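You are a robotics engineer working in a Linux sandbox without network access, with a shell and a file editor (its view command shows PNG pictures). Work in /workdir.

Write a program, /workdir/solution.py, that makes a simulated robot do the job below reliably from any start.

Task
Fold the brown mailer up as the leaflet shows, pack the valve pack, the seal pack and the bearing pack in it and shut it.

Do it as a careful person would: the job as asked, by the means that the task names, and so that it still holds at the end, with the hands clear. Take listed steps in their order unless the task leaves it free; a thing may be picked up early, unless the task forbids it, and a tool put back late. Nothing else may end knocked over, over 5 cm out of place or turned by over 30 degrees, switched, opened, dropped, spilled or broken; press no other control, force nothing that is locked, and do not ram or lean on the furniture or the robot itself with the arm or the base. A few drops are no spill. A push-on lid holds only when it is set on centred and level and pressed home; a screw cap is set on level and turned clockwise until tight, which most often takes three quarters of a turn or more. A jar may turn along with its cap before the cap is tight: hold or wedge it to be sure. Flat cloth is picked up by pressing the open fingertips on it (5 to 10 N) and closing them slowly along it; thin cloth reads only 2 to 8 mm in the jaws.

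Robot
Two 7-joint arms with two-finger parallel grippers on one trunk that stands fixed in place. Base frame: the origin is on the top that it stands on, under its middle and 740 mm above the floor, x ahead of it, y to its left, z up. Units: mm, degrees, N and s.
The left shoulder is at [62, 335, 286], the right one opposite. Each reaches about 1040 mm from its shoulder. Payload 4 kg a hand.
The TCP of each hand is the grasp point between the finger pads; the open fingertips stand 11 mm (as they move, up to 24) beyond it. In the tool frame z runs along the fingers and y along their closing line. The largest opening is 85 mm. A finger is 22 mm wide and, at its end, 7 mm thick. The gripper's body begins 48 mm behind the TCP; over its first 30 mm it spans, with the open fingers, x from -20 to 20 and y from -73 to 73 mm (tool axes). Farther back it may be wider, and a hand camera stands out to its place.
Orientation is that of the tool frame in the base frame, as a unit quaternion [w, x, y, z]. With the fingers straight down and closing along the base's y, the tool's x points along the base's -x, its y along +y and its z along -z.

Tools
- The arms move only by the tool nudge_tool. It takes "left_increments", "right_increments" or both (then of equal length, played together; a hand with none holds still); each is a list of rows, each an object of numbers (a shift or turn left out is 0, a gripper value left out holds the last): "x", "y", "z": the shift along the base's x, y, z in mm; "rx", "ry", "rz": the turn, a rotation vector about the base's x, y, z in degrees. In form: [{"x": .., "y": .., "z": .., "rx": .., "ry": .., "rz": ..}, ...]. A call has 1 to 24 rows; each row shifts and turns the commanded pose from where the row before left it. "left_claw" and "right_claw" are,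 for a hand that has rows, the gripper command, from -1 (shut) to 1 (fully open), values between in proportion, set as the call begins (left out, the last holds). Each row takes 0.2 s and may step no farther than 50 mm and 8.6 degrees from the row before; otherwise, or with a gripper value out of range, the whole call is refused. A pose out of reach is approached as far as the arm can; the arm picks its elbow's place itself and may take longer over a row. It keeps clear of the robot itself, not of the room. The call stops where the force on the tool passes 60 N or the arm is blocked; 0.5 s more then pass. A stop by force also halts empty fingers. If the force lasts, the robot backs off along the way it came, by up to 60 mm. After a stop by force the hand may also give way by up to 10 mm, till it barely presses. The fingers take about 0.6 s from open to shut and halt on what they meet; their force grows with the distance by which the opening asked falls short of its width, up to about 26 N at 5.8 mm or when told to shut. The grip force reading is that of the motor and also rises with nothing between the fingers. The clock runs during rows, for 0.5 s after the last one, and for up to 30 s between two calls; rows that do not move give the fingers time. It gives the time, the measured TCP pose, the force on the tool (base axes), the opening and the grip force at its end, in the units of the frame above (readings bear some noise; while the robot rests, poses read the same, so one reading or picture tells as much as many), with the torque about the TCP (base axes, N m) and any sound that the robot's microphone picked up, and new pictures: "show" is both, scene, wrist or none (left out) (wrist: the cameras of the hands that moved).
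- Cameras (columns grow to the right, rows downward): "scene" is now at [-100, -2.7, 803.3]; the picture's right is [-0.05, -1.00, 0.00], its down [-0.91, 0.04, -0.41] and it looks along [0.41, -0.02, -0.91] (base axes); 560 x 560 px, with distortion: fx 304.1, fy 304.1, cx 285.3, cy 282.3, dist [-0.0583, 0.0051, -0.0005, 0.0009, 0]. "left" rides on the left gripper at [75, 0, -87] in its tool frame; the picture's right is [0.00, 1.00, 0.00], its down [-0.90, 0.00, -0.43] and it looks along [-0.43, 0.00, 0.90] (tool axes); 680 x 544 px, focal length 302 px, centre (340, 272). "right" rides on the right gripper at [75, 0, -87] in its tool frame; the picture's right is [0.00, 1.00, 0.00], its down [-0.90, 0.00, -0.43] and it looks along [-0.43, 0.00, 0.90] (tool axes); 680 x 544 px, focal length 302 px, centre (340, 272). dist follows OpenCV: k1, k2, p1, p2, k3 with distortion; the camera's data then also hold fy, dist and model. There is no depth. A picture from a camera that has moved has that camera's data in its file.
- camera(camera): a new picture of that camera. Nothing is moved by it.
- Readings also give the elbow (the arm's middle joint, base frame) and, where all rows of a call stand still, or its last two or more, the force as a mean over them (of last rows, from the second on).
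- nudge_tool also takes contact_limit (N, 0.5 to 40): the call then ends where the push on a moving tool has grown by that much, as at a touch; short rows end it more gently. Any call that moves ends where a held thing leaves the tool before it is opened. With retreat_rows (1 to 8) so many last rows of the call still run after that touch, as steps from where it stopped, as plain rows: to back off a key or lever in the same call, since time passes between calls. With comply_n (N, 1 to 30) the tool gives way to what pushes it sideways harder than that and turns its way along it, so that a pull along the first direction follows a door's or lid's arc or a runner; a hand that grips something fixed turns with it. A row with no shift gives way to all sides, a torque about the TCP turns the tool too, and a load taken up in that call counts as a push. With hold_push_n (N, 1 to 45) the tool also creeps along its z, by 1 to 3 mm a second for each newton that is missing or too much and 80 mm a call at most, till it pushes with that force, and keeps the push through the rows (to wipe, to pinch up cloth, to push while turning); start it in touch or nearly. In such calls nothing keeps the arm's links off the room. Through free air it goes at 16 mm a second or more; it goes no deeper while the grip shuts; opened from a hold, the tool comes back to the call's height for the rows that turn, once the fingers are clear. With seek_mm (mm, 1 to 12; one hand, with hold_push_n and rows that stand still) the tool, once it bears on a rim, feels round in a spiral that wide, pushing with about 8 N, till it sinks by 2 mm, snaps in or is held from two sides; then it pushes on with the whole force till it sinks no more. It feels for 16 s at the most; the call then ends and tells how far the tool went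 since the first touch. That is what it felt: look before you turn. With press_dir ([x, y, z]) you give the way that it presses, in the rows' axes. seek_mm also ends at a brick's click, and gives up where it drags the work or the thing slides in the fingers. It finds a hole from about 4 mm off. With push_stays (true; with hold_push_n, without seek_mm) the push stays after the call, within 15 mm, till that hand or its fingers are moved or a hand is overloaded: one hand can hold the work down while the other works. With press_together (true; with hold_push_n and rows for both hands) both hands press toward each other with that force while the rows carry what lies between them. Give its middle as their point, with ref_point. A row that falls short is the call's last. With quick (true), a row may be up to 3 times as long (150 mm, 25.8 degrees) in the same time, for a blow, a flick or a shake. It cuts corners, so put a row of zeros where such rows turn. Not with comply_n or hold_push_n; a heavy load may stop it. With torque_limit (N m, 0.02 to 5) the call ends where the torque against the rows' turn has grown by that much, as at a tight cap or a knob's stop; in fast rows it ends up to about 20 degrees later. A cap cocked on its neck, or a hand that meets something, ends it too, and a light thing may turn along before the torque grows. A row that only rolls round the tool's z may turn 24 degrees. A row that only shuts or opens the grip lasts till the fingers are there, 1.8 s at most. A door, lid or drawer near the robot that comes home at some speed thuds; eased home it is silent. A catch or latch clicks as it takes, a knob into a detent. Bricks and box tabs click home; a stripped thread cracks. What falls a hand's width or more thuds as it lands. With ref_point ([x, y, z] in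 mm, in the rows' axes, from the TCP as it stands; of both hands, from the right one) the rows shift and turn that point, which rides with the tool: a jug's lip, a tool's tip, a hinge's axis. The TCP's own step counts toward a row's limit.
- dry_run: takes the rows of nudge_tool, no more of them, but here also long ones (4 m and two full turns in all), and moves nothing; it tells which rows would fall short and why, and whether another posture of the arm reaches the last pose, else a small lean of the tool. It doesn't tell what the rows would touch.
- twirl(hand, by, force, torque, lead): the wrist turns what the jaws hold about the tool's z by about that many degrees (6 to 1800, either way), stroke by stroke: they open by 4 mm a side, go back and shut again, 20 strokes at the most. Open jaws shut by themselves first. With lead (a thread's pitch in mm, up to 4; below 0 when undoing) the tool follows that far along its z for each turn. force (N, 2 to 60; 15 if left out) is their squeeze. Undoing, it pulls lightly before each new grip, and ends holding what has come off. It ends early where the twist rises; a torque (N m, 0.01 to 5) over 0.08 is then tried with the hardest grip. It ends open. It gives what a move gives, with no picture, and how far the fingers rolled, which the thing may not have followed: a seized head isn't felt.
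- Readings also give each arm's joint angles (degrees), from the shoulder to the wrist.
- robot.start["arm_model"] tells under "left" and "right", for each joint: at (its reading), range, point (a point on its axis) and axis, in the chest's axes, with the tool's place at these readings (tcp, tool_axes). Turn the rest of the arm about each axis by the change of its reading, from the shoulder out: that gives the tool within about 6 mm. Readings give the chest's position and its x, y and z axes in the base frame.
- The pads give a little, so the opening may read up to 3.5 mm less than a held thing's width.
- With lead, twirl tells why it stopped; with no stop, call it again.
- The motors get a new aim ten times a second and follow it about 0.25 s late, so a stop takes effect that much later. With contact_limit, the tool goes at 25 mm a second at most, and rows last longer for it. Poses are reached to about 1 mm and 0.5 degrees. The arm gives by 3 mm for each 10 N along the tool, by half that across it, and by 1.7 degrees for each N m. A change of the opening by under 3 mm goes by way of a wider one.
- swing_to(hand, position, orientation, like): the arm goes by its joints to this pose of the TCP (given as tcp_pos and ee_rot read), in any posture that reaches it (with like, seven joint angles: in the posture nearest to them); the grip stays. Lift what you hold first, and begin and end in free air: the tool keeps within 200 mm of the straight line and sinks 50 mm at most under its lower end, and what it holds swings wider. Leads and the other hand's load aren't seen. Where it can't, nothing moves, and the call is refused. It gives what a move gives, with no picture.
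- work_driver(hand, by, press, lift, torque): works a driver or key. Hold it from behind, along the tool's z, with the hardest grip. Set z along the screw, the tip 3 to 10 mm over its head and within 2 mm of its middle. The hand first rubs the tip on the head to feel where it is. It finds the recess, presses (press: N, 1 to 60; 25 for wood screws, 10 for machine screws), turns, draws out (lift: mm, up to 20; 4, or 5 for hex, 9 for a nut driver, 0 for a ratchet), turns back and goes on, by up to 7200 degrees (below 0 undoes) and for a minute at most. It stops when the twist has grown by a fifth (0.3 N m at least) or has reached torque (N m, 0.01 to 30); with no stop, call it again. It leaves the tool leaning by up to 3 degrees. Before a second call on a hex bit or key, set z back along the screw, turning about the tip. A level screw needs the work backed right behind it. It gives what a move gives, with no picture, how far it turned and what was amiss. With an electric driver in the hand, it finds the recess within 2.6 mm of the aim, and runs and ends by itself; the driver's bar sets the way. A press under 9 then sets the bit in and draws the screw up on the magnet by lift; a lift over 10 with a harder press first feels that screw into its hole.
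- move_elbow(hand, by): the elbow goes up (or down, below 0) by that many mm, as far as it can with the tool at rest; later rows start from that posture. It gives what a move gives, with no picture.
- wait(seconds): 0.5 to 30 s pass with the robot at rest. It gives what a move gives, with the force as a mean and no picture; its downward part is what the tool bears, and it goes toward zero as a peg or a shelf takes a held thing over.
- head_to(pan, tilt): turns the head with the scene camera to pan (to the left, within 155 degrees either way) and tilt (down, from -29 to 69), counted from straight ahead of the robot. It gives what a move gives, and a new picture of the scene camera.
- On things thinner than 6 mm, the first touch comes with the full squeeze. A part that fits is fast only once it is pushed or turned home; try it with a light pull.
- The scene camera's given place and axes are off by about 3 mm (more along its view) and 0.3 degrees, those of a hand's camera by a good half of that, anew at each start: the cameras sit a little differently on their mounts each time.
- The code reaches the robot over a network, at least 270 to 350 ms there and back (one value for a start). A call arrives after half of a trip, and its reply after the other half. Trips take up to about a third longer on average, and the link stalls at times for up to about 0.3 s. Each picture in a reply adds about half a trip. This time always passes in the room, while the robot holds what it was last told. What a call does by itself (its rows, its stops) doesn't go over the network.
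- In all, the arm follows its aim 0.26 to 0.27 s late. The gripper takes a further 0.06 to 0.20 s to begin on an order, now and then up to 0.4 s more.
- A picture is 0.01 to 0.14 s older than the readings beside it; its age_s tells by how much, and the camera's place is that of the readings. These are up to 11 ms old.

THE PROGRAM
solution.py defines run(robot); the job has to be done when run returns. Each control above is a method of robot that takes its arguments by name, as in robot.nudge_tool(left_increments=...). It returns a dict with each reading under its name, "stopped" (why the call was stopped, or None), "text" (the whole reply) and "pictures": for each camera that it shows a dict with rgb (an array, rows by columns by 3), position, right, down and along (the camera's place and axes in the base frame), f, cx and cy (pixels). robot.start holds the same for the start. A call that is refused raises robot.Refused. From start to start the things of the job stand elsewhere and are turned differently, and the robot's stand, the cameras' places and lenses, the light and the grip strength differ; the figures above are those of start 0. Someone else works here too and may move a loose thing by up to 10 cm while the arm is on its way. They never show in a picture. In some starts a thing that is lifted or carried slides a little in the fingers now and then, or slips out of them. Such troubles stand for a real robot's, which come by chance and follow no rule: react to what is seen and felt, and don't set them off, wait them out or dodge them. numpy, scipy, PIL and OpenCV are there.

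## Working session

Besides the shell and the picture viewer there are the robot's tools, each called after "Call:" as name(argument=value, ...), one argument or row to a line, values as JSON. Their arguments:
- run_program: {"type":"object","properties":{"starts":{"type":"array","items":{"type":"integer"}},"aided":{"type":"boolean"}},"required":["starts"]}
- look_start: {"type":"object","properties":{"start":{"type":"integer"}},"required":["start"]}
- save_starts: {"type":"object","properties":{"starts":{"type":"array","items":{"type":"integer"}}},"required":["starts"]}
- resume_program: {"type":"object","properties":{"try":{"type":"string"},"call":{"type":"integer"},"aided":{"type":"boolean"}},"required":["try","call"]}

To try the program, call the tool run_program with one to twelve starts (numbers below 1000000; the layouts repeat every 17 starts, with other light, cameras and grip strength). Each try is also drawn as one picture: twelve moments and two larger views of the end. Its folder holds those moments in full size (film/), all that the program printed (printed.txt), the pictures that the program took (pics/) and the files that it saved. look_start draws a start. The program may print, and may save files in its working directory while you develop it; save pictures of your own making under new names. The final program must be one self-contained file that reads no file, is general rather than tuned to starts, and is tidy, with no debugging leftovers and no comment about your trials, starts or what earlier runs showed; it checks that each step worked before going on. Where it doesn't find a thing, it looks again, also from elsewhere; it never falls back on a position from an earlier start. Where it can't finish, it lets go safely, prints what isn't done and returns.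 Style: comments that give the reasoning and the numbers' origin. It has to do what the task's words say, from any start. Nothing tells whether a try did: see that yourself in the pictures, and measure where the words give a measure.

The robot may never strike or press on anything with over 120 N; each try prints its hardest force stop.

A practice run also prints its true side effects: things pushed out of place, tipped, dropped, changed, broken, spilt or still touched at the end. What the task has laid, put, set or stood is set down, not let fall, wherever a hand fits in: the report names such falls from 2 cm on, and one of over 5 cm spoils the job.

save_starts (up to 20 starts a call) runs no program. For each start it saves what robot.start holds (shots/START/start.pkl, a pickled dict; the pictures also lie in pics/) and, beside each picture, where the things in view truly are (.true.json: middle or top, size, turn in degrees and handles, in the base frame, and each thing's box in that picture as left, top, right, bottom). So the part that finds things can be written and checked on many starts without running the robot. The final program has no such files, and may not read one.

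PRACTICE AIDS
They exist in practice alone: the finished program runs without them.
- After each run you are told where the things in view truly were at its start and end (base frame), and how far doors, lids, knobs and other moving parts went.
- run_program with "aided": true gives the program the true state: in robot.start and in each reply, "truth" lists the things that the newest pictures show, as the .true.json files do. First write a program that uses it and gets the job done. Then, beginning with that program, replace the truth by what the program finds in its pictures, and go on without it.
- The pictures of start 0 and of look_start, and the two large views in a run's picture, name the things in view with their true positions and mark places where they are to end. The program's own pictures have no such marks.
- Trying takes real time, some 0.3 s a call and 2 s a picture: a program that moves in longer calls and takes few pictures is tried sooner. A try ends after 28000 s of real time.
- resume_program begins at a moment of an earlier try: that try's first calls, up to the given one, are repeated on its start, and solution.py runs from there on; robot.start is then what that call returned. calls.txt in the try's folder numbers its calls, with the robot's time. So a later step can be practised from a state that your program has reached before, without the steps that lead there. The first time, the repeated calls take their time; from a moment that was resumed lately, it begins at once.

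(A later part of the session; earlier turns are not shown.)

```bash
cd /workdir; cat dev/core.py
```

```text
import collections
import functools
import itertools
import re

import cv2
import numpy as np
from scipy.linalg import block_diag
from scipy.spatial.distance import cdist
from scipy.spatial.transform import Rotation

HANDS = ("left", "right")
OTHER = {"left": "right", "right": "left"}
U, V, W = np.eye(3)


# ---------------------------------------------------------------- geometry

def sin(deg):
    return np.sin(np.radians(deg))


def cos(deg):
    return np.cos(np.radians(deg))


def unit(v):
    v = np.asarray(v, float)
    return v / np.linalg.norm(v)


def turn(axis, deg):
    """Rotation matrix about a unit axis (Rodrigues)."""
    x, y, z = axis
    k = np.array([[0, -z, y], [z, 0, -x], [-y, x, 0]], float)
    return np.eye(3) + sin(deg) * k + (1 - cos(deg)) * k @ k


def frame(z, x):
    """Tool axes with the fingers along z and the camera's side toward x."""
    z = unit(z)
    x = unit(np.asarray(x, float) - z * (z @ x))
    return np.column_stack([x, np.cross(z, x), z])


def heading(deg):
    return np.array([cos(deg), sin(deg), 0.0])


def wrap(deg):
    return (deg + 180) % 360 - 180


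def between(a, b, t):
    """The pose (place, axes) at share t of the way from pose a to pose b."""
    step = Rotation.from_matrix(b[1] @ a[1].T).as_rotvec()
    return a[0] + t * (b[0] - a[0]), Rotation.from_rotvec(t * step).as_matrix() @ a[1]


def shifted(pose, shift):
    return pose[0] + shift, pose[1]


def drawn(pose, mm):
    """The pose drawn back along the fingers."""
    return pose[0] - mm * pose[1][:, 2], pose[1]


def stack(poses):
    return np.array([p[0] for p in poses]), np.array([p[1] for p in poses])


def gap(a, b):
    """Shift (mm) and turn (degrees) from pose a to pose b."""
    c = (np.trace(b[1] @ a[1].T) - 1) / 2
    return np.linalg.norm(b[0] - a[0]), np.degrees(np.arccos(np.clip(c, -1, 1)))


def refine(poses, mm, deg):
    """The same path with no step over mm or deg."""
    out = [poses[0]]
    for a, b in zip(poses, poses[1:]):
        shift, angle = gap(a, b)
        n = int(max(1, np.ceil(shift / mm), np.ceil(angle / deg)))
        out += [between(a, b, k / n) for k in range(1, n)] + [b]
    return out


# -------------------------------------------------------------- the mailer
# Mailer frame: origin under the floor's middle, u along the floor, v toward
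# the lid, w up. Outlines are those of the flat blank in mm, measured in
# rectified hand-camera pictures. The card is 3 mm thick and bends about its
# middle layer.

CARD = 3.0
HINGE_W = CARD / 2
FLOOR_U, FLOOR_V = 108.0, 66.5
WALL_U, FRONT_V, BACK_V = 105.3, 129.5, 129.2
OUTER_U, TOP_U, INNER_U = 171.7, 178.0, 239.0
LID_U, LID_V, WING_U, TUCK_V = 97.0, 259.0, 150.7, 315.5


def mirrored(half):
    return half + [(-u, v) for u, v in half[::-1]]


def make_panels():
    """name: (parent, point on the crease, axis that folds it inward, outline).

    The floor's own angle tips the whole mailer about the back wall's crease."""
    panels = {
        "floor": (None, (0, FLOOR_V), -U, mirrored([(FLOOR_U, -FLOOR_V), (FLOOR_U, FLOOR_V)])),
        "front": ("floor", (0, -FLOOR_V), -U, mirrored(
            [(4, -120.3), (8.5, -124), (10, -FRONT_V), (WALL_U, -FRONT_V), (WALL_U, -FLOOR_V)])),
        "back": ("floor", (0, FLOOR_V), U, mirrored([(WALL_U, FLOOR_V), (WALL_U, BACK_V)])),
        "lid": ("back", (0, BACK_V), U, mirrored([(LID_U, BACK_V), (LID_U, LID_V)])),
        "tuck": ("lid", (0, LID_V), U, mirrored(
            [(92.5, LID_V), (92.5, 298), (90, 306.5), (84, 313), (76, TUCK_V)])),
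    }
    ear = [(WALL_U, 70.3), (163.5, 70.3), (167.3, 74), (167.3, 111.5), (143, 124.5), (WALL_U, 127.3)]
    tabs = [(INNER_U, 22.5), (242, 24.5), (242, 45.5), (INNER_U, 47.5)]
    inner = [(INNER_U, 60.7), (TOP_U, 63.2)]
    sides = {
        "front ear": ("front", WALL_U, [(u, -v) for u, v in ear]),
        "back ear": ("back", WALL_U, ear),
        "outer": ("floor", FLOOR_U, [(FLOOR_U, -67.5), (OUTER_U, -67.5), (OUTER_U, 67.5), (FLOOR_U, 67.5)]),
        "top": ("outer", OUTER_U, [(OUTER_U, -63.3), (TOP_U, -63.3), (TOP_U, 63.3), (OUTER_U, 63.3)]),
        "inner": ("top", TOP_U, [(u, -v) for u, v in (tabs + inner)[::-1]] + tabs + inner),
        "wing": ("lid", LID_U, [(LID_U, 131.5), (110, 135), (125, 146), (138, 162), (WING_U, 186),
                                (WING_U, 233.5), (LID_U, 251.5)]),
    }
    for s in (1, -1):
        for name, (parent, at, outline) in sides.items():
            parent = parent if parent in panels else (parent, s)
            panels[name, s] = (parent, (s * at, 0), -s * V, [(s * u, v) for u, v in outline])
    return panels


def fill(outline, pitch):
    """Points on a flat outline and inside it, about pitch apart, in the middle layer."""
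    ring = np.array(outline, np.float32)
    points = [a + (b - a) * t for a, b in zip(ring, np.roll(ring, -1, 0))
              for t in np.arange(0, 1, 1 / np.ceil(np.linalg.norm(b - a) / pitch))]
    low, high = ring.min(0), ring.max(0)
    points += [(u, v) for u in np.arange(low[0], high[0], pitch) for v in np.arange(low[1], high[1], pitch)
               if cv2.pointPolygonTest(ring, (float(u), float(v)), True) > pitch / 2]
    return np.column_stack([np.array(points), np.full(len(points), HINGE_W)])


def rim(outline, pitch):
    """Points along a flat outline, clear of its corners, and the way along it at each."""
    ring = np.column_stack([outline, np.full(len(outline), HINGE_W)])
    sides = [(a, b - a, int(np.linalg.norm(b - a) / pitch)) for a, b in zip(ring, np.roll(ring, -1, 0))]
    return np.array([(a + side * (k + 0.5) / n, unit(side)) for a, side, n in sides for k in range(n)]).swapaxes(0, 1)


PANELS = make_panels()
PANEL_POINTS = {name: fill(panel[3], 10) for name, panel in PANELS.items()}
PANEL_RIMS = {name: rim(panel[3], 6) for name, panel in PANELS.items()}


def line_of(name):
    """A panel and those that it hangs on."""
    return [name, *line_of(PANELS[name][0])] if name else []


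class Mailer:
    """Where the mailer lies and how far each crease is folded (degrees)."""

    def __init__(self, x, y, yaw, folds=None):
        self.x, self.y, self.yaw = x, y, yaw
        self.origin = np.array([x, y, 0.0])
        self.axes = turn(W, yaw)
        self.folds = {name: 0.0 for name in PANELS} | (folds or {})
        self.placed = {}

    def folded(self, folds):
        return Mailer(self.x, self.y, self.yaw, self.folds | folds)

    def moved(self, x, y, yaw):
        box = Mailer(x, y, yaw)
        box.folds, box.placed = self.folds, self.placed
        return box

    def panel(self, name):
        """Turn and shift that take a point of the flat blank to the mailer frame."""
        if name not in self.placed:
            parent, at, axis, _ = PANELS[name]
            axes, shift = self.panel(parent) if parent else (np.eye(3), np.zeros(3))
            fold, at = turn(axis, self.folds[name]), np.array([*at, HINGE_W])
            self.placed[name] = axes @ fold, shift + axes @ (at - fold @ at)
        return self.placed[name]

    def on(self, name, flat):
        axes, shift = self.panel(name)
        return np.asarray(flat, float) @ axes.T + shift

    def carry(self, name, pose):
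        """Where a hand is that grips a panel, given its pose on the flat blank."""
        return self.on(name, pose[0]), self.panel(name)[0] @ pose[1]

    def to_base(self, points):
        return np.asarray(points, float) @ self.axes.T + self.origin

    def from_base(self, points):
        return (np.asarray(points, float) - self.origin) @ self.axes

    def place(self, pose):
        """A pose of the mailer frame in the base frame."""
        return self.to_base(pose[0]), self.axes @ pose[1]

    def local(self, pose):
        return self.from_base(pose[0]), self.axes.T @ pose[1]

    def points(self, without=()):
        return np.vstack([self.on(n, p) for n, p in PANEL_POINTS.items() if n not in without])

    def faces(self):
        """Both faces of every panel as outlines in the base frame."""
        return [self.to_base(self.on(name, [(*corner, w) for corner in panel[3]]))
                for name, panel in PANELS.items() for w in (0, CARD)]

    def rims(self):
        """Points on all panels' rims in the base frame, with the way along the rim, the panel's normal and its number."""
        rows = []
        for k, (name, (points, along)) in enumerate(PANEL_RIMS.items()):
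            axes = self.axes @ self.panel(name)[0]
            rows.append((self.to_base(self.on(name, points)), along @ axes.T, axes[:, 2] + 0 * along, np.full(len(along), k)))
        return map(np.concatenate, zip(*rows))

    def crease(self, name):
        """A crease's axis and a point on it, in the base frame."""
        _, at, axis, _ = PANELS[name]
        return self.axes @ self.panel(name)[0] @ axis, self.to_base(self.on(name, (*at, HINGE_W)))


# ---------------------------------------------------------------- the robot

PAD_X, PAD_T = 11.0, 7.0


def reach(opening):
    """How far the fingertips stand beyond the TCP: the pads ride on a 57.5 mm link."""
    return np.sqrt(57.5 ** 2 - (opening / 2 - 5.5) ** 2) - 33.3


TIP = reach(0)


@functools.lru_cache
def hand_boxes(opening):
    """The hand as boxes (middles, half sizes) in the tool frame, measured in pictures of it."""
    y, z, out = opening / 2, reach(opening), opening / 85
    boxes = [(-20, 20, -42, 42, -104, -48), (-38, 38, -38, 38, -160, -103), (-57, -30, -20, 20, -121, -83),
             (62, 101, -22, 22, -117, -80), (35, 85, -46, 46, -175, -135), (35, 70, -8, 8, -128, -100),
             (-43, 43, -43, 43, -330, -160)]
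    for x, y0, y1, z0, z1 in [(PAD_X, y, y + PAD_T, z - 37, z), (PAD_X, y, y + 13, z - 40, z - 6),
                              (14, y, y + 22, z - 44, z - 25), (15, y, y + 33, z - 58, z - 42),
                              (20, y * 0.6, 48 + 28 * out, z - 76, z - 58),
                              (20, 0, 64 + 10 * out, -78 - 15 * out, z - 76)]:
        boxes += [(-x, x, y0, y1, z0, z1), (-x, x, -y1, -y0, z0, z1)]
    boxes = np.array(boxes, float)
    return (boxes[:, ::2] + boxes[:, 1::2]) / 2, (boxes[:, 1::2] - boxes[:, ::2]) / 2


CORNERS = np.array(list(itertools.product((-1, 1), repeat=3)), float)


def hand_corners(pose, opening, spare=0.0):
    middles, halves = hand_boxes(opening)
    corners = (middles[:, None] + (halves[:, None] + spare) * CORNERS).reshape(-1, 3)
    return corners @ np.swapaxes(pose[1], -1, -2) + pose[0][..., None, :]


def near_hand(pose, points):
    local = (points - pose[0]) @ pose[1]
    return local[(np.abs(local - (20, 0, -150)) < (105, 100, 200)).all(1)]


def hand_gap(pose, opening, points):
    """Least distance from the hand to the points, up to 25."""
    middles, halves = hand_boxes(opening)
    beyond = np.abs(near_hand(pose, points)[:, None] - middles) - halves
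    return (np.linalg.norm(np.maximum(beyond, 0), axis=2) + np.minimum(beyond.max(2), 0)).min(initial=25.0)


def hand_overlap(pose, opening, points, way):
    """How far the hand has to go along a way to be clear of the points that are in it or just ahead."""
    middles, halves = hand_boxes(opening)
    way = -way @ pose[1] + 1e-9
    offset = middles - near_hand(pose, points)[:, None]
    enter = ((offset - halves * np.sign(way)) / way).max(2)
    leave = ((offset + halves * np.sign(way)) / way).min(2)
    return leave[enter < np.minimum(leave, 20)].max(initial=0.0)


class Arm:
    """One arm as a shoulder, elbow and wrist with the elbow kept up; good to a few degrees.

    Its methods take one pose or arrays of them."""

    def __init__(self, start, hand):
        model = start["arm_model"][hand]
        chest, origin = np.array(start["chest axes"]).T, np.array(start["chest position"])
        point = np.array(model["point"]) @ chest.T + origin
        self.shoulder = np.array([*point[0, :2], point[1, 2]])
        self.upper = np.linalg.norm(point[3] - point[1])
        self.fore = np.linalg.norm(point[5] - point[3])
        self.tool = np.linalg.norm(np.array(model["tcp"]) - model["point"][5])
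        self.limits = np.array(model["range"], float)
        # The two arms are mirror images, so their roll joints count opposite ways.
        sense = np.sign(model["axis"][0][2])
        self.signs = np.array([sense, 1, -sense, 1, -sense, 1, -sense])

    def joints(self, pose):
        """Joint angles for a TCP pose; out of reach, those of the straight arm."""
        place, axes = pose
        way = place - self.tool * axes[..., 2] - self.shoulder
        far = np.linalg.norm(way, axis=-1)
        bend = np.arccos(np.clip((far ** 2 - self.upper ** 2 - self.fore ** 2) / (2 * self.upper * self.fore), -1, 1))
        swing = np.arctan2(way[..., 1], way[..., 0])
        lean = np.arccos(way[..., 2] / far) - np.arctan2(self.fore * np.sin(bend), self.upper + self.fore * np.cos(bend))
        x, y, z = np.moveaxis(axes, -2, 0)
        s, c, sf, cf = (f(a)[..., None] for a in (swing, lean + bend) for f in (np.sin, np.cos))
        under, across, along = cf * (c * x + s * y) - sf * z, c * y - s * x, sf * (c * x + s * y) + cf * z
        return self.signs * np.degrees(np.stack(
            [swing, lean, 0 * lean, bend, np.arctan2(across[..., 2], under[..., 2]),
             np.arccos(np.clip(along[..., 2], -1, 1)), np.arctan2(-along[..., 1], along[..., 0])], -1))

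    def pose(self, joints):
        q = joints * self.signs
        upper = Rotation.from_euler("ZY", q[..., :2], degrees=True).as_matrix()
        fore = Rotation.from_euler("ZY", q[..., :2] + q[..., 2:4] * (0, 1), degrees=True).as_matrix()
        axes = fore @ Rotation.from_euler("ZYZ", q[..., 4:] + (0, 0, 180), degrees=True).as_matrix()
        return self.shoulder + self.upper * upper[..., 2] + self.fore * fore[..., 2] + self.tool * axes[..., 2], axes

    def slack(self, q):
        """Way left to the nearest joint limit or to a straight elbow or wrist, roughly in mm at the hand."""
        limits = np.minimum(q - self.limits[:, 0], self.limits[:, 1] - q) * (3, 3, 3, 5, 3, 3, 1.5)
        slack = np.minimum(limits.min(-1), np.minimum(2 * (q[..., 3] - 25), 3 * (q[..., 5] - 8)))
        # Along a path, a roll joint that jumps by half a turn has run through its end stop.
        if q.ndim > 1:
            slack[..., 1:][np.abs(np.diff(q, axis=-2)).max(-1) > 150] = -100
        return slack

    def balls(self, pose, q, opening):
        """The whole arm as balls (x, y, z, radius), from its foot to the fingers."""
        place, axes = pose
        swing, lean = q[..., 0] * self.signs[0], q[..., 1]
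        elbow = self.shoulder + self.upper * np.stack([sin(lean) * cos(swing), sin(lean) * sin(swing), cos(lean)], -1)
        chain = [self.shoulder * (1, 1, 0.1) + 0 * place, self.shoulder + 0 * place, elbow,
                 place - self.tool * axes[..., 2], place - 150 * axes[..., 2]]
        links = [a + (b - a) * k / n for a, b, n in zip(chain, chain[1:], (5, 8, 7, 5)) for k in range(n)]
        y, z = opening / 2, reach(opening)
        hand = np.array([(0, 0, -150, 42), (0, 0, -120, 42), (0, 0, -75, 32), (-44, 0, -102, 26),
                         (82, 0, -98, 28), (60, 24, -155, 30), (60, -24, -155, 30)]
                        + [(0, s * a, b, r) for s in (1, -1) for a, b, r in
                           [(48 + y / 4, -68, 24), (y + 16, z - 52, 21), (y + 6, z - 26, 14), (y + 4, z - 8, 13)]])
        middles = np.concatenate([np.stack(links, -2), hand[:, :3] @ np.swapaxes(axes, -1, -2) + place[..., None, :]], -2)
        # The links are 46 mm round; the shoulder's and elbow's housings stand out farther.
        radii = np.array([65 if k in (5, 13) else 46 for k in range(len(links))] + list(hand[:, 3]))
        return np.concatenate([middles, radii[:, None] + 0 * middles[..., :1]], -1)


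def ball_gap(arms, other):
    """Gap from each of a stack of ball sets to all the other balls."""
    other = other.reshape(-1, 4)
    apart = (cdist(arms[..., :3].reshape(-1, 3), other[:, :3]) - other[:, 3]).min(1)
    return (apart.reshape(arms.shape[:-1]) - arms[..., 3]).min(-1)


def post_gap(points):
    """Distance to the head's post: a foot 50 mm round the origin and a rod that leans back."""
    x, y, z = np.moveaxis(points, -1, 0)
    foot = np.sqrt((x - 10) ** 2 + y ** 2 + np.maximum(z - 90, 0) ** 2) - 50
    return np.minimum(foot, np.hypot(x + (z - 100) / 5, y) - 30)
```

```bash
cd /workdir; cat dev/rig.py
```

```text
# Roughly how many mm the hand's farthest part moves for a degree of each joint.
JOINT_MM = np.array([8, 9, 0, 8, 5, 5, 2])


class Trouble(Exception):
    """A step did not work and cannot be put right."""


def increments(poses):
    rows = []
    for a, b in zip(poses, poses[1:]):
        values = np.concatenate([b[0] - a[0], Rotation.from_matrix(b[1] @ a[1].T).as_rotvec(degrees=True)])
        rows.append(dict(zip(("x", "y", "z", "rx", "ry", "rz"), values.round(5).tolist())))
    return rows


class Rig:
    """Both arms: keeps their commanded poses, plays paths and plans free moves."""

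    def __init__(self, robot):
        self.robot, self.reply = robot, robot.start
        self.arms = {h: Arm(robot.start, h) for h in HANDS}
        self.aim = {h: self.commanded(h) for h in HANDS}
        self.opening = {h: 85.0 for h in HANDS}
        self.obstacles = [post_gap]
        self.pressing, self.gripping = set(), set()

    # -- readings

    def pose(self, hand):
        w, x, y, z = self.reply[hand + "_ee_rot"]
        return np.array(self.reply[hand + "_tcp_pos"], float), Rotation.from_quat([x, y, z, w]).as_matrix()

    def point(self, hand, part):
        place, axes = self.pose(hand)
        return place + axes @ np.asarray(part, float)

    def force(self, hand):
        return np.array(self.reply[hand + "_contact_force"], float)

    def commanded(self, hand):
        """Where the hand is aimed: a load pushes it back by 0.3 mm a newton along the tool and half that across it."""
        place, axes = self.pose(hand)
        force = self.force(hand) @ axes
        return place - axes @ (force * (0.15, 0.15, 0.3)) * (np.linalg.norm(force) > 3), axes

    def width(self, hand):
        return self.reply[hand + "_gripper_width"]

    def joint_places(self, hand):
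        start = self.robot.start
        model = start["arm_model"][hand]
        points, axes = np.array(model["point"], float), np.array(model["axis"], float)
        for k, angle in enumerate(np.subtract(self.reply[hand + "_joint angles"], model["at"])):
            spin = turn(unit(axes[k]), angle)
            points[k:], axes[k:] = (points[k:] - points[k]) @ spin.T + points[k], axes[k:] @ spin.T
        return points @ np.array(start["chest axes"]) + start["chest position"]

    def picture(self, camera):
        return self.robot.camera(camera=camera)["pictures"][camera]

    # -- plain moves

    def play(self, paths, grip=None, step=45.0, swivel=8.0, rest=0, **options):
        """Run the hands through their poses side by side. True if something stopped them."""
        hands = list(paths)
        rows, at = [], {h: self.aim[h] for h in hands}
        for k in range(max(map(len, paths.values()))):
            goal = {h: paths[h][min(k, len(paths[h]) - 1)] for h in hands}
            n = int(max(1, *np.ceil([np.divide(gap(at[h], goal[h]), (step, swivel)).max() - 1e-6 for h in hands])))
            rows += [{h: between(at[h], goal[h], t / n) for h in hands} for t in range(1, n + 1)]
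            at = goal
        rows += rows[-1:] * rest
        self.opening.update(grip or {})
        self.pressing -= set(hands)
        claws = {h + "_claw": float(np.clip(mm / 42.5 - 1, -1, 1)) for h, mm in (grip or {}).items()}
        while rows:
            steps = {h: increments([self.aim[h]] + [row[h] for row in rows[:24]]) for h in hands}
            self.reply = self.robot.nudge_tool(**{h + "_increments": steps[h] for h in hands}, **claws, **options)
            why = self.reply["stopped"] or "out of reach" * ("out of reach" in self.reply["text"])
            self.aim.update({h: self.commanded(h) if why or "hold_push_n" in options else rows[:24][-1][h] for h in hands})
            # Card that slips from between open fingers also counts as a held thing that is lost.
            if "left the tool" in why and not self.gripping & set(hands):
                done = int(re.search(r"row (\d+)", why)[1])
                return bool(rows[done:]) and self.play({h: [row[h] for row in rows[done:]] for h in hands}, **options)
            if why:
                return True
            del rows[:24]
        return False

    def move(self, hand, poses, grip=None, **options):
        return self.play({hand: poses}, None if grip is None else {hand: grip}, **options)

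    def press(self, hand, newtons):
        """Press straight down, and keep pressing while the other hand works."""
        self.move(hand, [self.aim[hand]], rest=4, hold_push_n=newtons, push_stays=True, press_dir=[0, 0, -1])
        self.pressing.add(hand)

    def swing(self, hand, pose):
        """Go by the joints to the elbow-up posture that the plans assume."""
        x, y, z, w = Rotation.from_matrix(pose[1]).as_quat().tolist()
        self.reply = self.robot.swing_to(hand=hand, position=pose[0].tolist(), orientation=[w, x, y, z],
                                         like=self.arms[hand].joints(pose).tolist())
        self.aim[hand] = self.pose(hand) if self.reply["stopped"] else pose

    # -- planning

    def survey(self, hand, path, opening):
        """Room (mm) to the joint limits and the fixed things at each pose of a stacked path, and the arm's balls."""
        arm = self.arms[hand]
        q = arm.joints(path)
        room, balls = arm.slack(q), arm.balls(path, q, opening)
        for obstacle in self.obstacles:
            room = np.minimum(room, (obstacle(balls[..., 6:, :3]) - balls[..., 6:, 3]).min(-1))
        # The hand and its camera against both arms' feet and shoulders.
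        for foot in self.arms.values():
            off = balls[..., 20:, :3] - foot.shoulder
            off[..., 2] = np.maximum(off[..., 2], 0)
            room = np.minimum(room, (np.linalg.norm(off, axis=-1) - balls[..., 20:, 3] - 55).min(-1))
        return room, balls

    def margins(self, hand, path, opening, other, cloud):
        """At each pose of a stacked path: room for the arm, and its gaps to the other arm, the cloud and the table."""
        room, balls = self.survey(hand, path, opening)
        return np.column_stack([room, ball_gap(balls, other), [hand_gap(pose, opening, cloud) for pose in zip(*path)],
                                hand_corners(path, opening)[..., 2].min(1)])

    def free_path(self, hand, start, goal, other, cloud, opening):
        """A way that clears the card, the room and the other arm; None if none is found."""
        arm, ends = self.arms[hand], stack([start, goal])
        at_ends = np.vstack([self.margins(hand, stack([end]), opening, other, cloud) for end in (start, goal)]) - 2.5
        if at_ends[1, 1] < -2.5:
            return None

        def free(path):
            """How many poses in a row are clear. The two ends are given, so less is asked near them."""
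            away = np.maximum(cdist(path[0], ends[0]) - 45, 0)
            least = np.minimum((at_ends + 0.15 * away[..., None]).min(1), (10, 15, 15, 35))
            return np.argmin([*(self.margins(hand, path, opening, other, cloud) >= least).all(1), False])

        def way_out(pose, height):
            for mm in (0, 60, 140):
                out = drawn(pose, mm)
                path = refine([pose, out, shifted(out, max(0, height - out[0][2]) * W)], 15, 8)
                if free(stack(path)) == len(path):
                    return path

        def advance(a, b):
            """The clear part of the straight way between two sets of joint angles, and whether that is all of it."""
            line = np.linspace(a, b, 2 + int(np.abs((b - a) * JOINT_MM).sum() / 25))
            count = 0
            for k in range(0, len(line), 8):
                count += free(arm.pose(line[k:k + 8]))
                if count < min(k + 8, len(line)):
                    break
            return line[:max(count, 1)], count == len(line)

        # As a person would: out, up, across and down.
        for height in (0, 120, 200, 290, 360):
            up, down = way_out(start, height), way_out(goal, height)
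            if up and down:
                line, whole = advance(arm.joints(up[-1]), arm.joints(down[-1]))
                if whole:
                    return thin(up + list(zip(*arm.pose(line))) + down[::-1])
        line = detour(arm, *arm.joints(ends), advance)
        return None if line is None else thin([start, *zip(*arm.pose(line)), goal])

    def route(self, goals, cloud, grip):
        """Moves that bring one hand or both through free air to their goals; None if there are none."""
        wide = {h: max(self.opening[h], grip.get(h, 0)) for h in HANDS}
        balls = lambda h, path: self.survey(h, stack(path), wide[h])[1]
        for legs in self.orders(goals):
            at, paths = {h: self.pose(h) for h in HANDS}, []
            at.update({h: shifted(at[h], 13 * W) for h, _ in legs if h in self.pressing})
            for h, goal in legs:
                path = self.free_path(h, at[h], goal, balls(OTHER[h], [at[OTHER[h]]]), cloud, wide[h])
                if path is None:
                    break
                at[h] = goal
                paths.append((h, path))
            else:
                break
        else:
            return None
        moves = []
        while paths:
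            (a, one), *paths = paths
            moves.append({a: one[1:]})
            if paths and paths[0][0] != a:
                b, two = paths[0]
                first, second = balls(a, one), balls(b, two)
                # Start the second arm as early as it stays clear of the first.
                for wait in range(0, len(one), 2):
                    if all(ball_gap(first[min(k, len(one) - 1)], second[min(k - wait, len(two) - 1)]) > 15
                           for k in range(wait + 1, len(one) + 1)):
                        moves[-1][b] = (two[:1] * wait + two)[1:]
                        del paths[0]
                        break
        return moves

    def follow(self, moves, grip):
        for paths in moves:
            # A pressing hand is aimed 12 mm into the table and would drag the card along: it lifts first.
            for h in self.pressing & set(paths):
                self.move(h, [shifted(self.pose(h), 13 * W)])
                self.aim[h] = self.pose(h)
            if self.play(paths, {h: mm for h, mm in grip.items() if h in paths}):
                raise Trouble("an arm was stopped on its way")
            # In free air the reading is the truth: the next rows then make up for what the arm is off by.
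            self.aim.update({h: self.pose(h) for h in paths})

    def orders(self, goals):
        """Orders in which the hands can go: directly, or with one of them drawn back first."""
        yield from itertools.permutations(goals.items())
        for h in HANDS:
            if h not in self.pressing | self.gripping or h in goals:
                rest = [(o, pose) for o, pose in goals.items() if o != h]
                yield [(h, self.parked(h)), *rest, *([(h, goals[h])] if h in goals else [])]

    def parked(self, hand):
        """High up, a hand's length in front of its own shoulder and a little inward."""
        arm = self.arms[hand]
        joints = arm.joints((arm.shoulder * (1, 1, 0) + (260, -60 * np.sign(arm.shoulder[1]), 330), frame(-W, U)))
        joints[6] = np.clip(arm.joints(self.aim[hand])[6], -100, 100)
        return arm.pose(joints)


def detour(arm, start, goal, advance):
    """Joint angles round what is in the way: random trees grow from both ends till they meet, then corners are cut."""
    dice = np.random.default_rng(0)
    trees = [[[start]], [[goal]]]

    def grow(tree, aim):
        way = min(tree, key=lambda way: np.abs((way[-1] - aim) * JOINT_MM).sum())
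        line, whole = advance(way[-1], aim)
        if len(line) > 1:
            tree.append(way + [line[-1]])
        return way + [line[-1]], whole

    for k in range(300):
        own, far = trees[k % 2], trees[1 - k % 2]
        place, axes = arm.pose(own[dice.integers(len(own))][-1])
        swivel = Rotation.from_rotvec(dice.normal(0, dice.uniform(0, 0.4), 3)).as_matrix()
        place = place + dice.normal(0, 110, 3) + max(300 - place[2], 0) * W * dice.uniform(0, 1.2)
        count = len(own)
        out, _ = grow(own, arm.joints((place, swivel @ axes)))
        if len(own) == count:
            continue
        back, whole = grow(far, out[-1])
        if whole:
            corners = (out + back[::-1])[::1 if k % 2 == 0 else -1]
            lines = []
            while len(corners) > 1:
                n = next((n for n in range(len(corners) - 1, 1, -1) if advance(corners[0], corners[n])[1]), 1)
                lines.append(np.linspace(corners[0], corners[n], 30))
                corners = corners[n:]
            return np.vstack(lines)


def thin(path):
    """Drop poses from a fine path so that the rest are about one full row apart."""
    out, last = [path[0]], 0
    for k in range(1, len(path) - 1):
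        shift, angle = gap(out[-1], path[k + 1])
        extra = sum(gap(a, b)[0] for a, b in zip(path[last:k + 1], path[last + 1:])) - shift
        if shift > 45 or angle > 8 or extra > 3:
            out.append(path[k])
            last = k
    return out + [path[-1]]
```

```bash
cd /workdir; cat dev/plans.py
```

```text
# ------------------------------------------------------------------- plans
# Each way of doing a step is a Plan: hand poses in the mailer frame. A step
# offers many, with different leans and rolls of the hand, so that one of them
# suits an arm wherever the mailer lies.

Plan = collections.namedtuple("Plan", "poses opening cost push jaws newtons", defaults=(0, 0, None, (), 0))

CAMERAS = (-V, V, U, -U)
GRIP_JAWS = 30.0
END = np.array([0, 0, TIP])
# The shut fingers end 22 by 15 mm; 6 mm farther up they are 26 mm thick.
FINGERTIP = np.array([(x, s * y, z) for y, z in ((7.5, 0), (13, -6)) for x in (-PAD_X, PAD_X) for s in (1, -1)])


def lean(out=0, back=0, camera=-V):
    """Tool axes of a hand that points down, its body leaning toward +u (out) and +v (back)."""
    return turn(U, -back) @ turn(V, out) @ frame(-W, camera)


def put(point, axes, part=END):
    """The TCP pose that puts a part of the tool on a point."""
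    return np.asarray(point, float) - axes @ part, axes


def standing(point, axes):
    """The shut fingers with their lowest corner at the point's height."""
    return put(np.asarray(point, float) - (FINGERTIP @ axes.T)[:, 2].min() * W, axes)


def against(box, panel, flat, axes):
    """The shut hand laid on a panel's outer face, its tip at that point of the blank or as near as it gets."""
    normal = -box.panel(panel)[0][:, 2]
    pose = put(box.on(panel, (*flat, 0)) + (FINGERTIP @ axes.T @ -normal).max() * normal, axes)
    face = box.on(panel, PANEL_POINTS[panel]) + HINGE_W * normal
    return shifted(pose, hand_overlap(pose, 0, face, normal) * normal)


def fingers_first(pose, box, panel, within=38):
    """Whether the fingertips, and not the hand's body, bear on the panel."""
    axes, shift = box.panel(panel)
    return (shift - pose[0] - pose[1] @ END) @ axes[:, 2] < within


def backed_off(pose, cloud, way, margin, opening=0):
    """The pose shifted along a way till it is clear of the cloud."""
    while hand_gap(pose, opening, cloud) < margin:
        pose = shifted(pose, 8 * way)
    return pose


def clears(poses, opening, clouds, margin=3.0):
    return all(hand_gap(p, opening, c) > margin for p, c in zip(poses, clouds))


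def above_table(poses, opening, least=7.0):
    return all(hand_corners(p, opening)[:, 2].min() > least for p in poses)


def prising(box, panel, edge, push, axes, bite, bent):
    """A flat panel prised up by its 3 mm edge to 115 degrees, from where it springs back to about 58.

    The first pose just touches the edge. The finger is then aimed a bite into
    it (the arm gives, 1.8 N a mm across the tool and 3.3 along it), so that
    friction carries the edge along the arc that bent(angle) gives."""
    corners = FINGERTIP[:4] @ axes.T
    lead = corners @ (push - 3 * W)
    part = END + FINGERTIP[:4][lead > lead.max() - 0.5].mean(0)
    edge = np.array([*edge, 0.0])
    poses = [put(edge + W, axes, part), put(edge - 0.5 * push - 0.5 * W, axes, part)]
    poses += [put(edge + bite * push - 0.5 * W, axes, part)] * 2
    for angle in (2.5, 6, 11, 18, 26, 35, 45, 56, 67, 79, 91, 103, 115):
        point = box.folded(bent(angle)).on(panel, edge + bite * (1 - angle / 250) * push)
        poses.append(put(point - 0.5 * W, axes, part))
    return poses + [shifted(poses[-1], 14 * W - 22 * push)]


def holds(states, places):
    """Ways to press the card on the table that stay clear of its raised parts in all these states."""
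    cloud = np.vstack([state.points() for state in states])
    cloud = cloud[cloud[:, 2] > 6]
    plans = []
    for place, (out, back), camera in itertools.product(
            places, [(0, 0), (12, 0), (-12, 0), (0, 12), (0, -12), (22, 0), (-22, 0), (0, 22), (0, -22), (0, -36)], CAMERAS):
        pose = standing((*place, CARD), lean(out, back, camera))
        poses = [shifted(pose, 12 * W), shifted(pose, W)]
        if clears(poses, 0, [cloud] * 2, 2):
            cost = np.hypot(*np.subtract(place, places[0])) / 50 + np.hypot(out, back) / 6
            plans.append(Plan(poses, 0, cost, jaws=(0, 0), newtons=38))
    return plans


def side_folds(s, outer, roll):
    """Of the two creases beside the wall's top, the one next to the inner wall gives first."""
    return {("outer", s): outer, ("top", s): max(roll - 100, 0) * 9 / 8, ("inner", s): min(roll, 100) - max(roll - 100, 0) / 8}


# The four panels with a free edge that are short enough to be prised up:
# (way to the edge, its distance from the floor's middle, places along it).
# The places avoid the front wall's thumb notch and the inner walls' tabs.
ENDS = {"front": (-V, FRONT_V, (30, -30, 65, -65)), "tuck": (V, TUCK_V, (0, 35, -35, 60, -60)),
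        ("inner", 1): (U, INNER_U, (0,)), ("inner", -1): (-U, INNER_U, (0,))}


def bent(panel, angle):
    return side_folds(panel[1], 0, angle) if panel[0] == "inner" else {panel: angle}


def prisings(box, panel):
    """An end panel prised up, the narrow side of the fingers to its edge."""
    way, far, places = ENDS[panel]
    along = np.cross(way, W)
    plans = []
    for at, tilt, camera in itertools.product(places, (0, 15, -15, 28, -28), (way, -way)):
        axes = turn(way, tilt) @ frame(-W, camera)
        poses = prising(box, panel, (far * way + at * along)[:2], -way, axes, 8, functools.partial(bent, panel))
        plans.append(Plan(poses, 0, abs(at) / 20 + abs(tilt) / 6, -way))
    return plans


def grips(states, panel, tilts=(0, 15, -15, 30, -30)):
    """An end panel held between the pads, 33 mm deep, through these states; the first pose is the approach."""
    way, far, places = ENDS[panel]
    along = np.cross(way, W)
    clouds = [state.points(without=[panel]) for state in states]
    plans = []
    for at, tilt, camera in itertools.product(places, tilts, (along, -along)):
        grip = put((far - 33) * way + at * along + HINGE_W * W, turn(W, tilt) @ frame(-way, camera))
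        poses = [state.carry(panel, grip) for state in states]
        if clears(poses, 0, clouds) and above_table(poses[:1], GRIP_JAWS, 3):
            poses = [states[0].local(state.place(pose)) for state, pose in zip(states, poses)]
            plans.append(Plan([drawn(poses[0], 50), *poses], GRIP_JAWS, abs(at) / 20 + abs(tilt) / 6))
    return plans


def wall_pushes(box):
    """The front wall pushed from outside to 141 degrees, from where it springs back to about 80."""
    states = [box.folded({"front": a}) for a in (box.folds["front"], *range(63, 142, 13), 115, 92, 76)]
    plans = []
    for u, out, back, camera in itertools.product((35, -35, 70, -70), (0, 14, -14, 28, -28), (-10, -24), CAMERAS):
        poses = [against(state, "front", (u, -FLOOR_V - 47), lean(out, back, camera)) for state in states]
        if above_table(poses, 0) and fingers_first(poses[0], states[0], "front"):
            poses = [shifted(poses[0], -20 * V), *poses, shifted(poses[-1], -25 * V)]
            plans.append(Plan(poses, 0, abs(out) / 6 + abs(u) / 25 + 2 * abs(camera[0])))
    return plans


def sweeps(box, flap, angles, places, leans):
    """A flap swept round by the shut fingers. Leans are (out, back) at the start and at the end, and their cost."""
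    s = flap[1]
    states = [box.folded({flap: a}) for a in angles]
    clouds = [state.points(without=[flap]) for state in states]
    plans = []
    for (first, last, cost), camera in itertools.product(leans, CAMERAS):
        poses = []
        for state, place, cloud, share in zip(states, places, clouds, np.clip(np.maximum.accumulate(angles) / 110, 0, 1)):
            out, back = np.add(first, share * np.subtract(last, first))
            poses.append(against(state, flap, place, lean(s * out, back, camera)))
            if hand_gap(poses[-1], 0, cloud) < 1 or not fingers_first(poses[-1], state, flap):
                break
        else:
            if above_table(poses, 0):
                plans.append(Plan(poses, 0, cost))
    return plans


def ear_sweeps(box, name, s):
    """An ear swept to 150 degrees, from where it springs back to about 80.

    The finger starts at the ear's end, clear of the lid's wing, and ends low
    down, where it has little leverage on the wall."""
    k = 1 if name == "back ear" else -1
    angles = np.array([box.folds[name, s] - 7, *range(10, 151, 20), 120, 90, 66])
    places = np.column_stack([s * (WALL_U + np.interp(angles, (0, 20, 60), (61, 56, 46))),
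                              k * (FLOOR_V + np.interp(angles, (20, 110), (37, 24)))])
    leans = [((out, first), (late, last), abs(out - 15) / 10 + abs(first - last) / 8 + abs(last) / 8)
             for out, late in [(0, 0), (12, 12), (24, 12), (36, 24)]
             for first, last in [(0, 0), (-12, -12), (-24, -24), (12, 12), (12 * k, 0), (0, -14)]]
    return sweeps(box, (name, s), angles, places, leans)


def wing_sweeps(box, s):
    """A wing of the upright lid swept to 152 degrees; held there, it springs back to nearly a right angle."""
    angles = np.array([box.folds["wing", s] - 16, *range(12, 153, 20), 120, 90, 66])
    leans = [((out, first), (late, last), abs(out - 15) / 10 + abs(first - last) / 12)
             for out, late in [(0, 0), (15, 15), (30, 30), (15, 30), (30, 15)]
             for first, last in [(0, -20), (0, -35), (-12, -25), (-12, -40), (12, -20)]]
    return sweeps(box, ("wing", s), angles, [(s * (LID_U + 41), BACK_V + 90)] * len(angles), leans)


def ear_holds(box, s):
    """Both long walls drawn upright and the box held down, by two fingertips on the top edges of this side's ears.

    The ears stand 5 mm too high for the roll while the walls lean out, and
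    friction locks them there. They are also carried inward, so that the press
    falls inside the floor's edge and the box cannot tip."""
    goal = {"front": 93, "back": 93, ("front ear", s): 112, ("back ear", s): 112}
    plans = []
    for out, camera in itertools.product((0, -10, 10), (U, -U)):
        poses, jaws = [], []
        for share, press in ((0, -13), (0, 5), (0.35, 5), (0.7, 5), (0.95, 5)):
            state = box.folded({n: box.folds[n] + share * (a - box.folds[n]) for n, a in goal.items()})
            front, back = (state.on((n, s), (s * 151, k * 120, HINGE_W)) for n, k in (("front ear", -1), ("back ear", 1)))
            jaws.append(min(back[1] - front[1] - PAD_T, 85))
            tips = (front + back) / 2 + (abs(front - back)[2] / 2 - press) * W
            poses.append(put(tips, lean(s * out, 0, camera), reach(jaws[-1]) * W))
        if clears(poses[:1], jaws[0], [box.points(without=[("front ear", s), ("back ear", s)])], 0):
            plans.append(Plan(poses, jaws[0], abs(out) / 6, jaws=jaws, newtons=11))
    return plans


ROLL_JAWS = (44.0, 30.0, 18.0, 9.3)
SANDWICH_U = 104.85


def rolls(box, s):
    """An inner wall rolled over: the upper finger bends it in, then the jaws close over both walls.

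    The hand ends leaning along the wall, so that the edge of its palm can press the wall's top."""
    plans = []
    for first, last in itertools.product((-8, -16, -28), (-36, -40)):
        def astride(jaws, half, back):
            """Both fingertips on the V of the upright outer wall and the inner wall."""
            leg = (jaws / 2 - 3.15 - HINGE_W * cos(half)) / sin(half) if half else 50
            top = np.array([s * (FLOOR_U - 3.15 * cos(half)), 0, 65.2 + 3.15 * sin(half)])
            axes = turn(V, s * half) @ lean(0, back, -V)
            point = top + (leg * cos(half) - HINGE_W * sin(half)) * lean(s * half)[:, 2]
            return put(point - (8 + 0.8 * (back - first)) * V, axes, reach(jaws) * W)

        wide = ROLL_JAWS[0]
        poses = [shifted(astride(wide, 45, first), (s * u, 0, w)) for u, w in ((117, 23), (82, 28), (52, 31), (34, 28), (20, 21), (8, 11))]
        poses += [astride(wide, half, back) for half, back in zip((45, 38, 32, 27, 24, 22), np.linspace(first, last, 6))]
        poses += [astride(jaws, np.degrees(np.arcsin(max(jaws / 2 - 4.65, 0) / 46)).round(1), last) for jaws in ROLL_JAWS[1:]]
        lid = box.points(without=[n for n in PANELS if n not in ("lid", "tuck", ("wing", s))])
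        if clears(poses, wide, [lid] * len(poses)) and above_table(poses, wide, 4):
            plans.append(Plan(poses, wide, abs(first + 8) / 6 + abs(last + 36) / 3))
    return plans


def tuck_holds(box):
    """The upright lid held by its tuck flap and pressed down, so that the box stays put."""
    return [Plan([*plan.poses, plan.poses[-1]], GRIP_JAWS, plan.cost, jaws=(GRIP_JAWS, GRIP_JAWS, 0), newtons=12)
            for plan in grips([box], "tuck")]


RIM_W, RIM_JAWS = 66.7, 62.0


def rim_holds():
    """The box pressed down by two fingertips on the outer edge of a side wall's top, beside the lid's way."""
    plans = []
    for s, v, out in itertools.product((1, -1), (14, -10), (13, 20)):
        pose = put((s * 102, v, RIM_W + 7 * sin(out)), lean(s * out, 0, s * U), (-PAD_X, 0, reach(RIM_JAWS)))
        plans.append(Plan([shifted(pose, 14 * W), shifted(pose, W)], RIM_JAWS, out / 2 - v / 10, jaws=(RIM_JAWS,) * 2, newtons=32))
    return plans


SHUT_JAWS, TUCK_TOUCH = 42.0, 37.0


def shuttings(box, bend):
    """The lid shut with its corner between the open fingers: one bends the tuck flap in, the other presses the lid.

    The flap has to be past 103 degrees to get behind the front wall; the arm's
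    give costs some 12 more. Then the hand rocks back over the second finger."""
    lid, tuck = box.folds["lid"], box.folds["tuck"]
    way = [(lid - 8, tuck), *zip(np.linspace(lid + 3, max(lid + 6, 40), 5), np.linspace(tuck + 6, tuck + 18, 5)),
           (45, 87), (49, 105), (53, bend), (62, bend), (70, bend)]
    half, tips = SHUT_JAWS / 2, reach(SHUT_JAWS)
    plans = []
    for u, out, most, camera in itertools.product((0, 30, -30), (0, 12, -12), (10, -2), (U, -U)):
        poses = []
        for lid, tuck in way:
            state = box.folded({"lid": lid, "tuck": tuck})
            back = 90 - lid - np.degrees(np.arcsin(TUCK_TOUCH * sin(tuck) / SHUT_JAWS))
            axes = turn(U, -min(back, most)) @ lean(out, 0, camera)
            side = np.sign(axes[1, 1])
            ends = np.array([(x, -side * (half + y), tips) for x in (-PAD_X, PAD_X) for y in (0, PAD_T)])
            normal = state.panel("tuck")[0][:, 2]
            depth = ends @ axes.T @ normal
            point = state.on("tuck", (u, LID_V + TUCK_TOUCH, 0)) - (depth.max() - depth[::2].mean()) * normal
            poses.append(put(point, axes, ends[::2].mean(0)))
        for lid, from_corner, back in ((72, 36, -14), (76, 26, 4), (81, 24, 8), (86, 24, 6), (90, 24, 3)):
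            point = box.folded({"lid": lid}).on("lid", (u, LID_V - from_corner, -PAD_X * sin(abs(out))))
            poses.append(put(point, turn(U, -back) @ lean(out, 0, camera), (0, side * half, tips)))
        cost = abs(u) / 20 + abs(out) / 3 + (10 - most) / 6
        plans.append(Plan([shifted(poses[0], 15 * W + 10 * V), *poses], SHUT_JAWS, cost))
    return plans


# name: (length, width, height), place along the box and the hand's lean there.
# The knuckles are wider than the room beside the side walls, so the outer two
# packs are set down on their inner edge; the narrowest goes between them last.
PACKS = {"valve pack": ((85, 40, 20), -58, 20), "seal pack": ((60, 45, 17), 57, -20), "bearing pack": ((75, 35, 17), -1, 0)}
```

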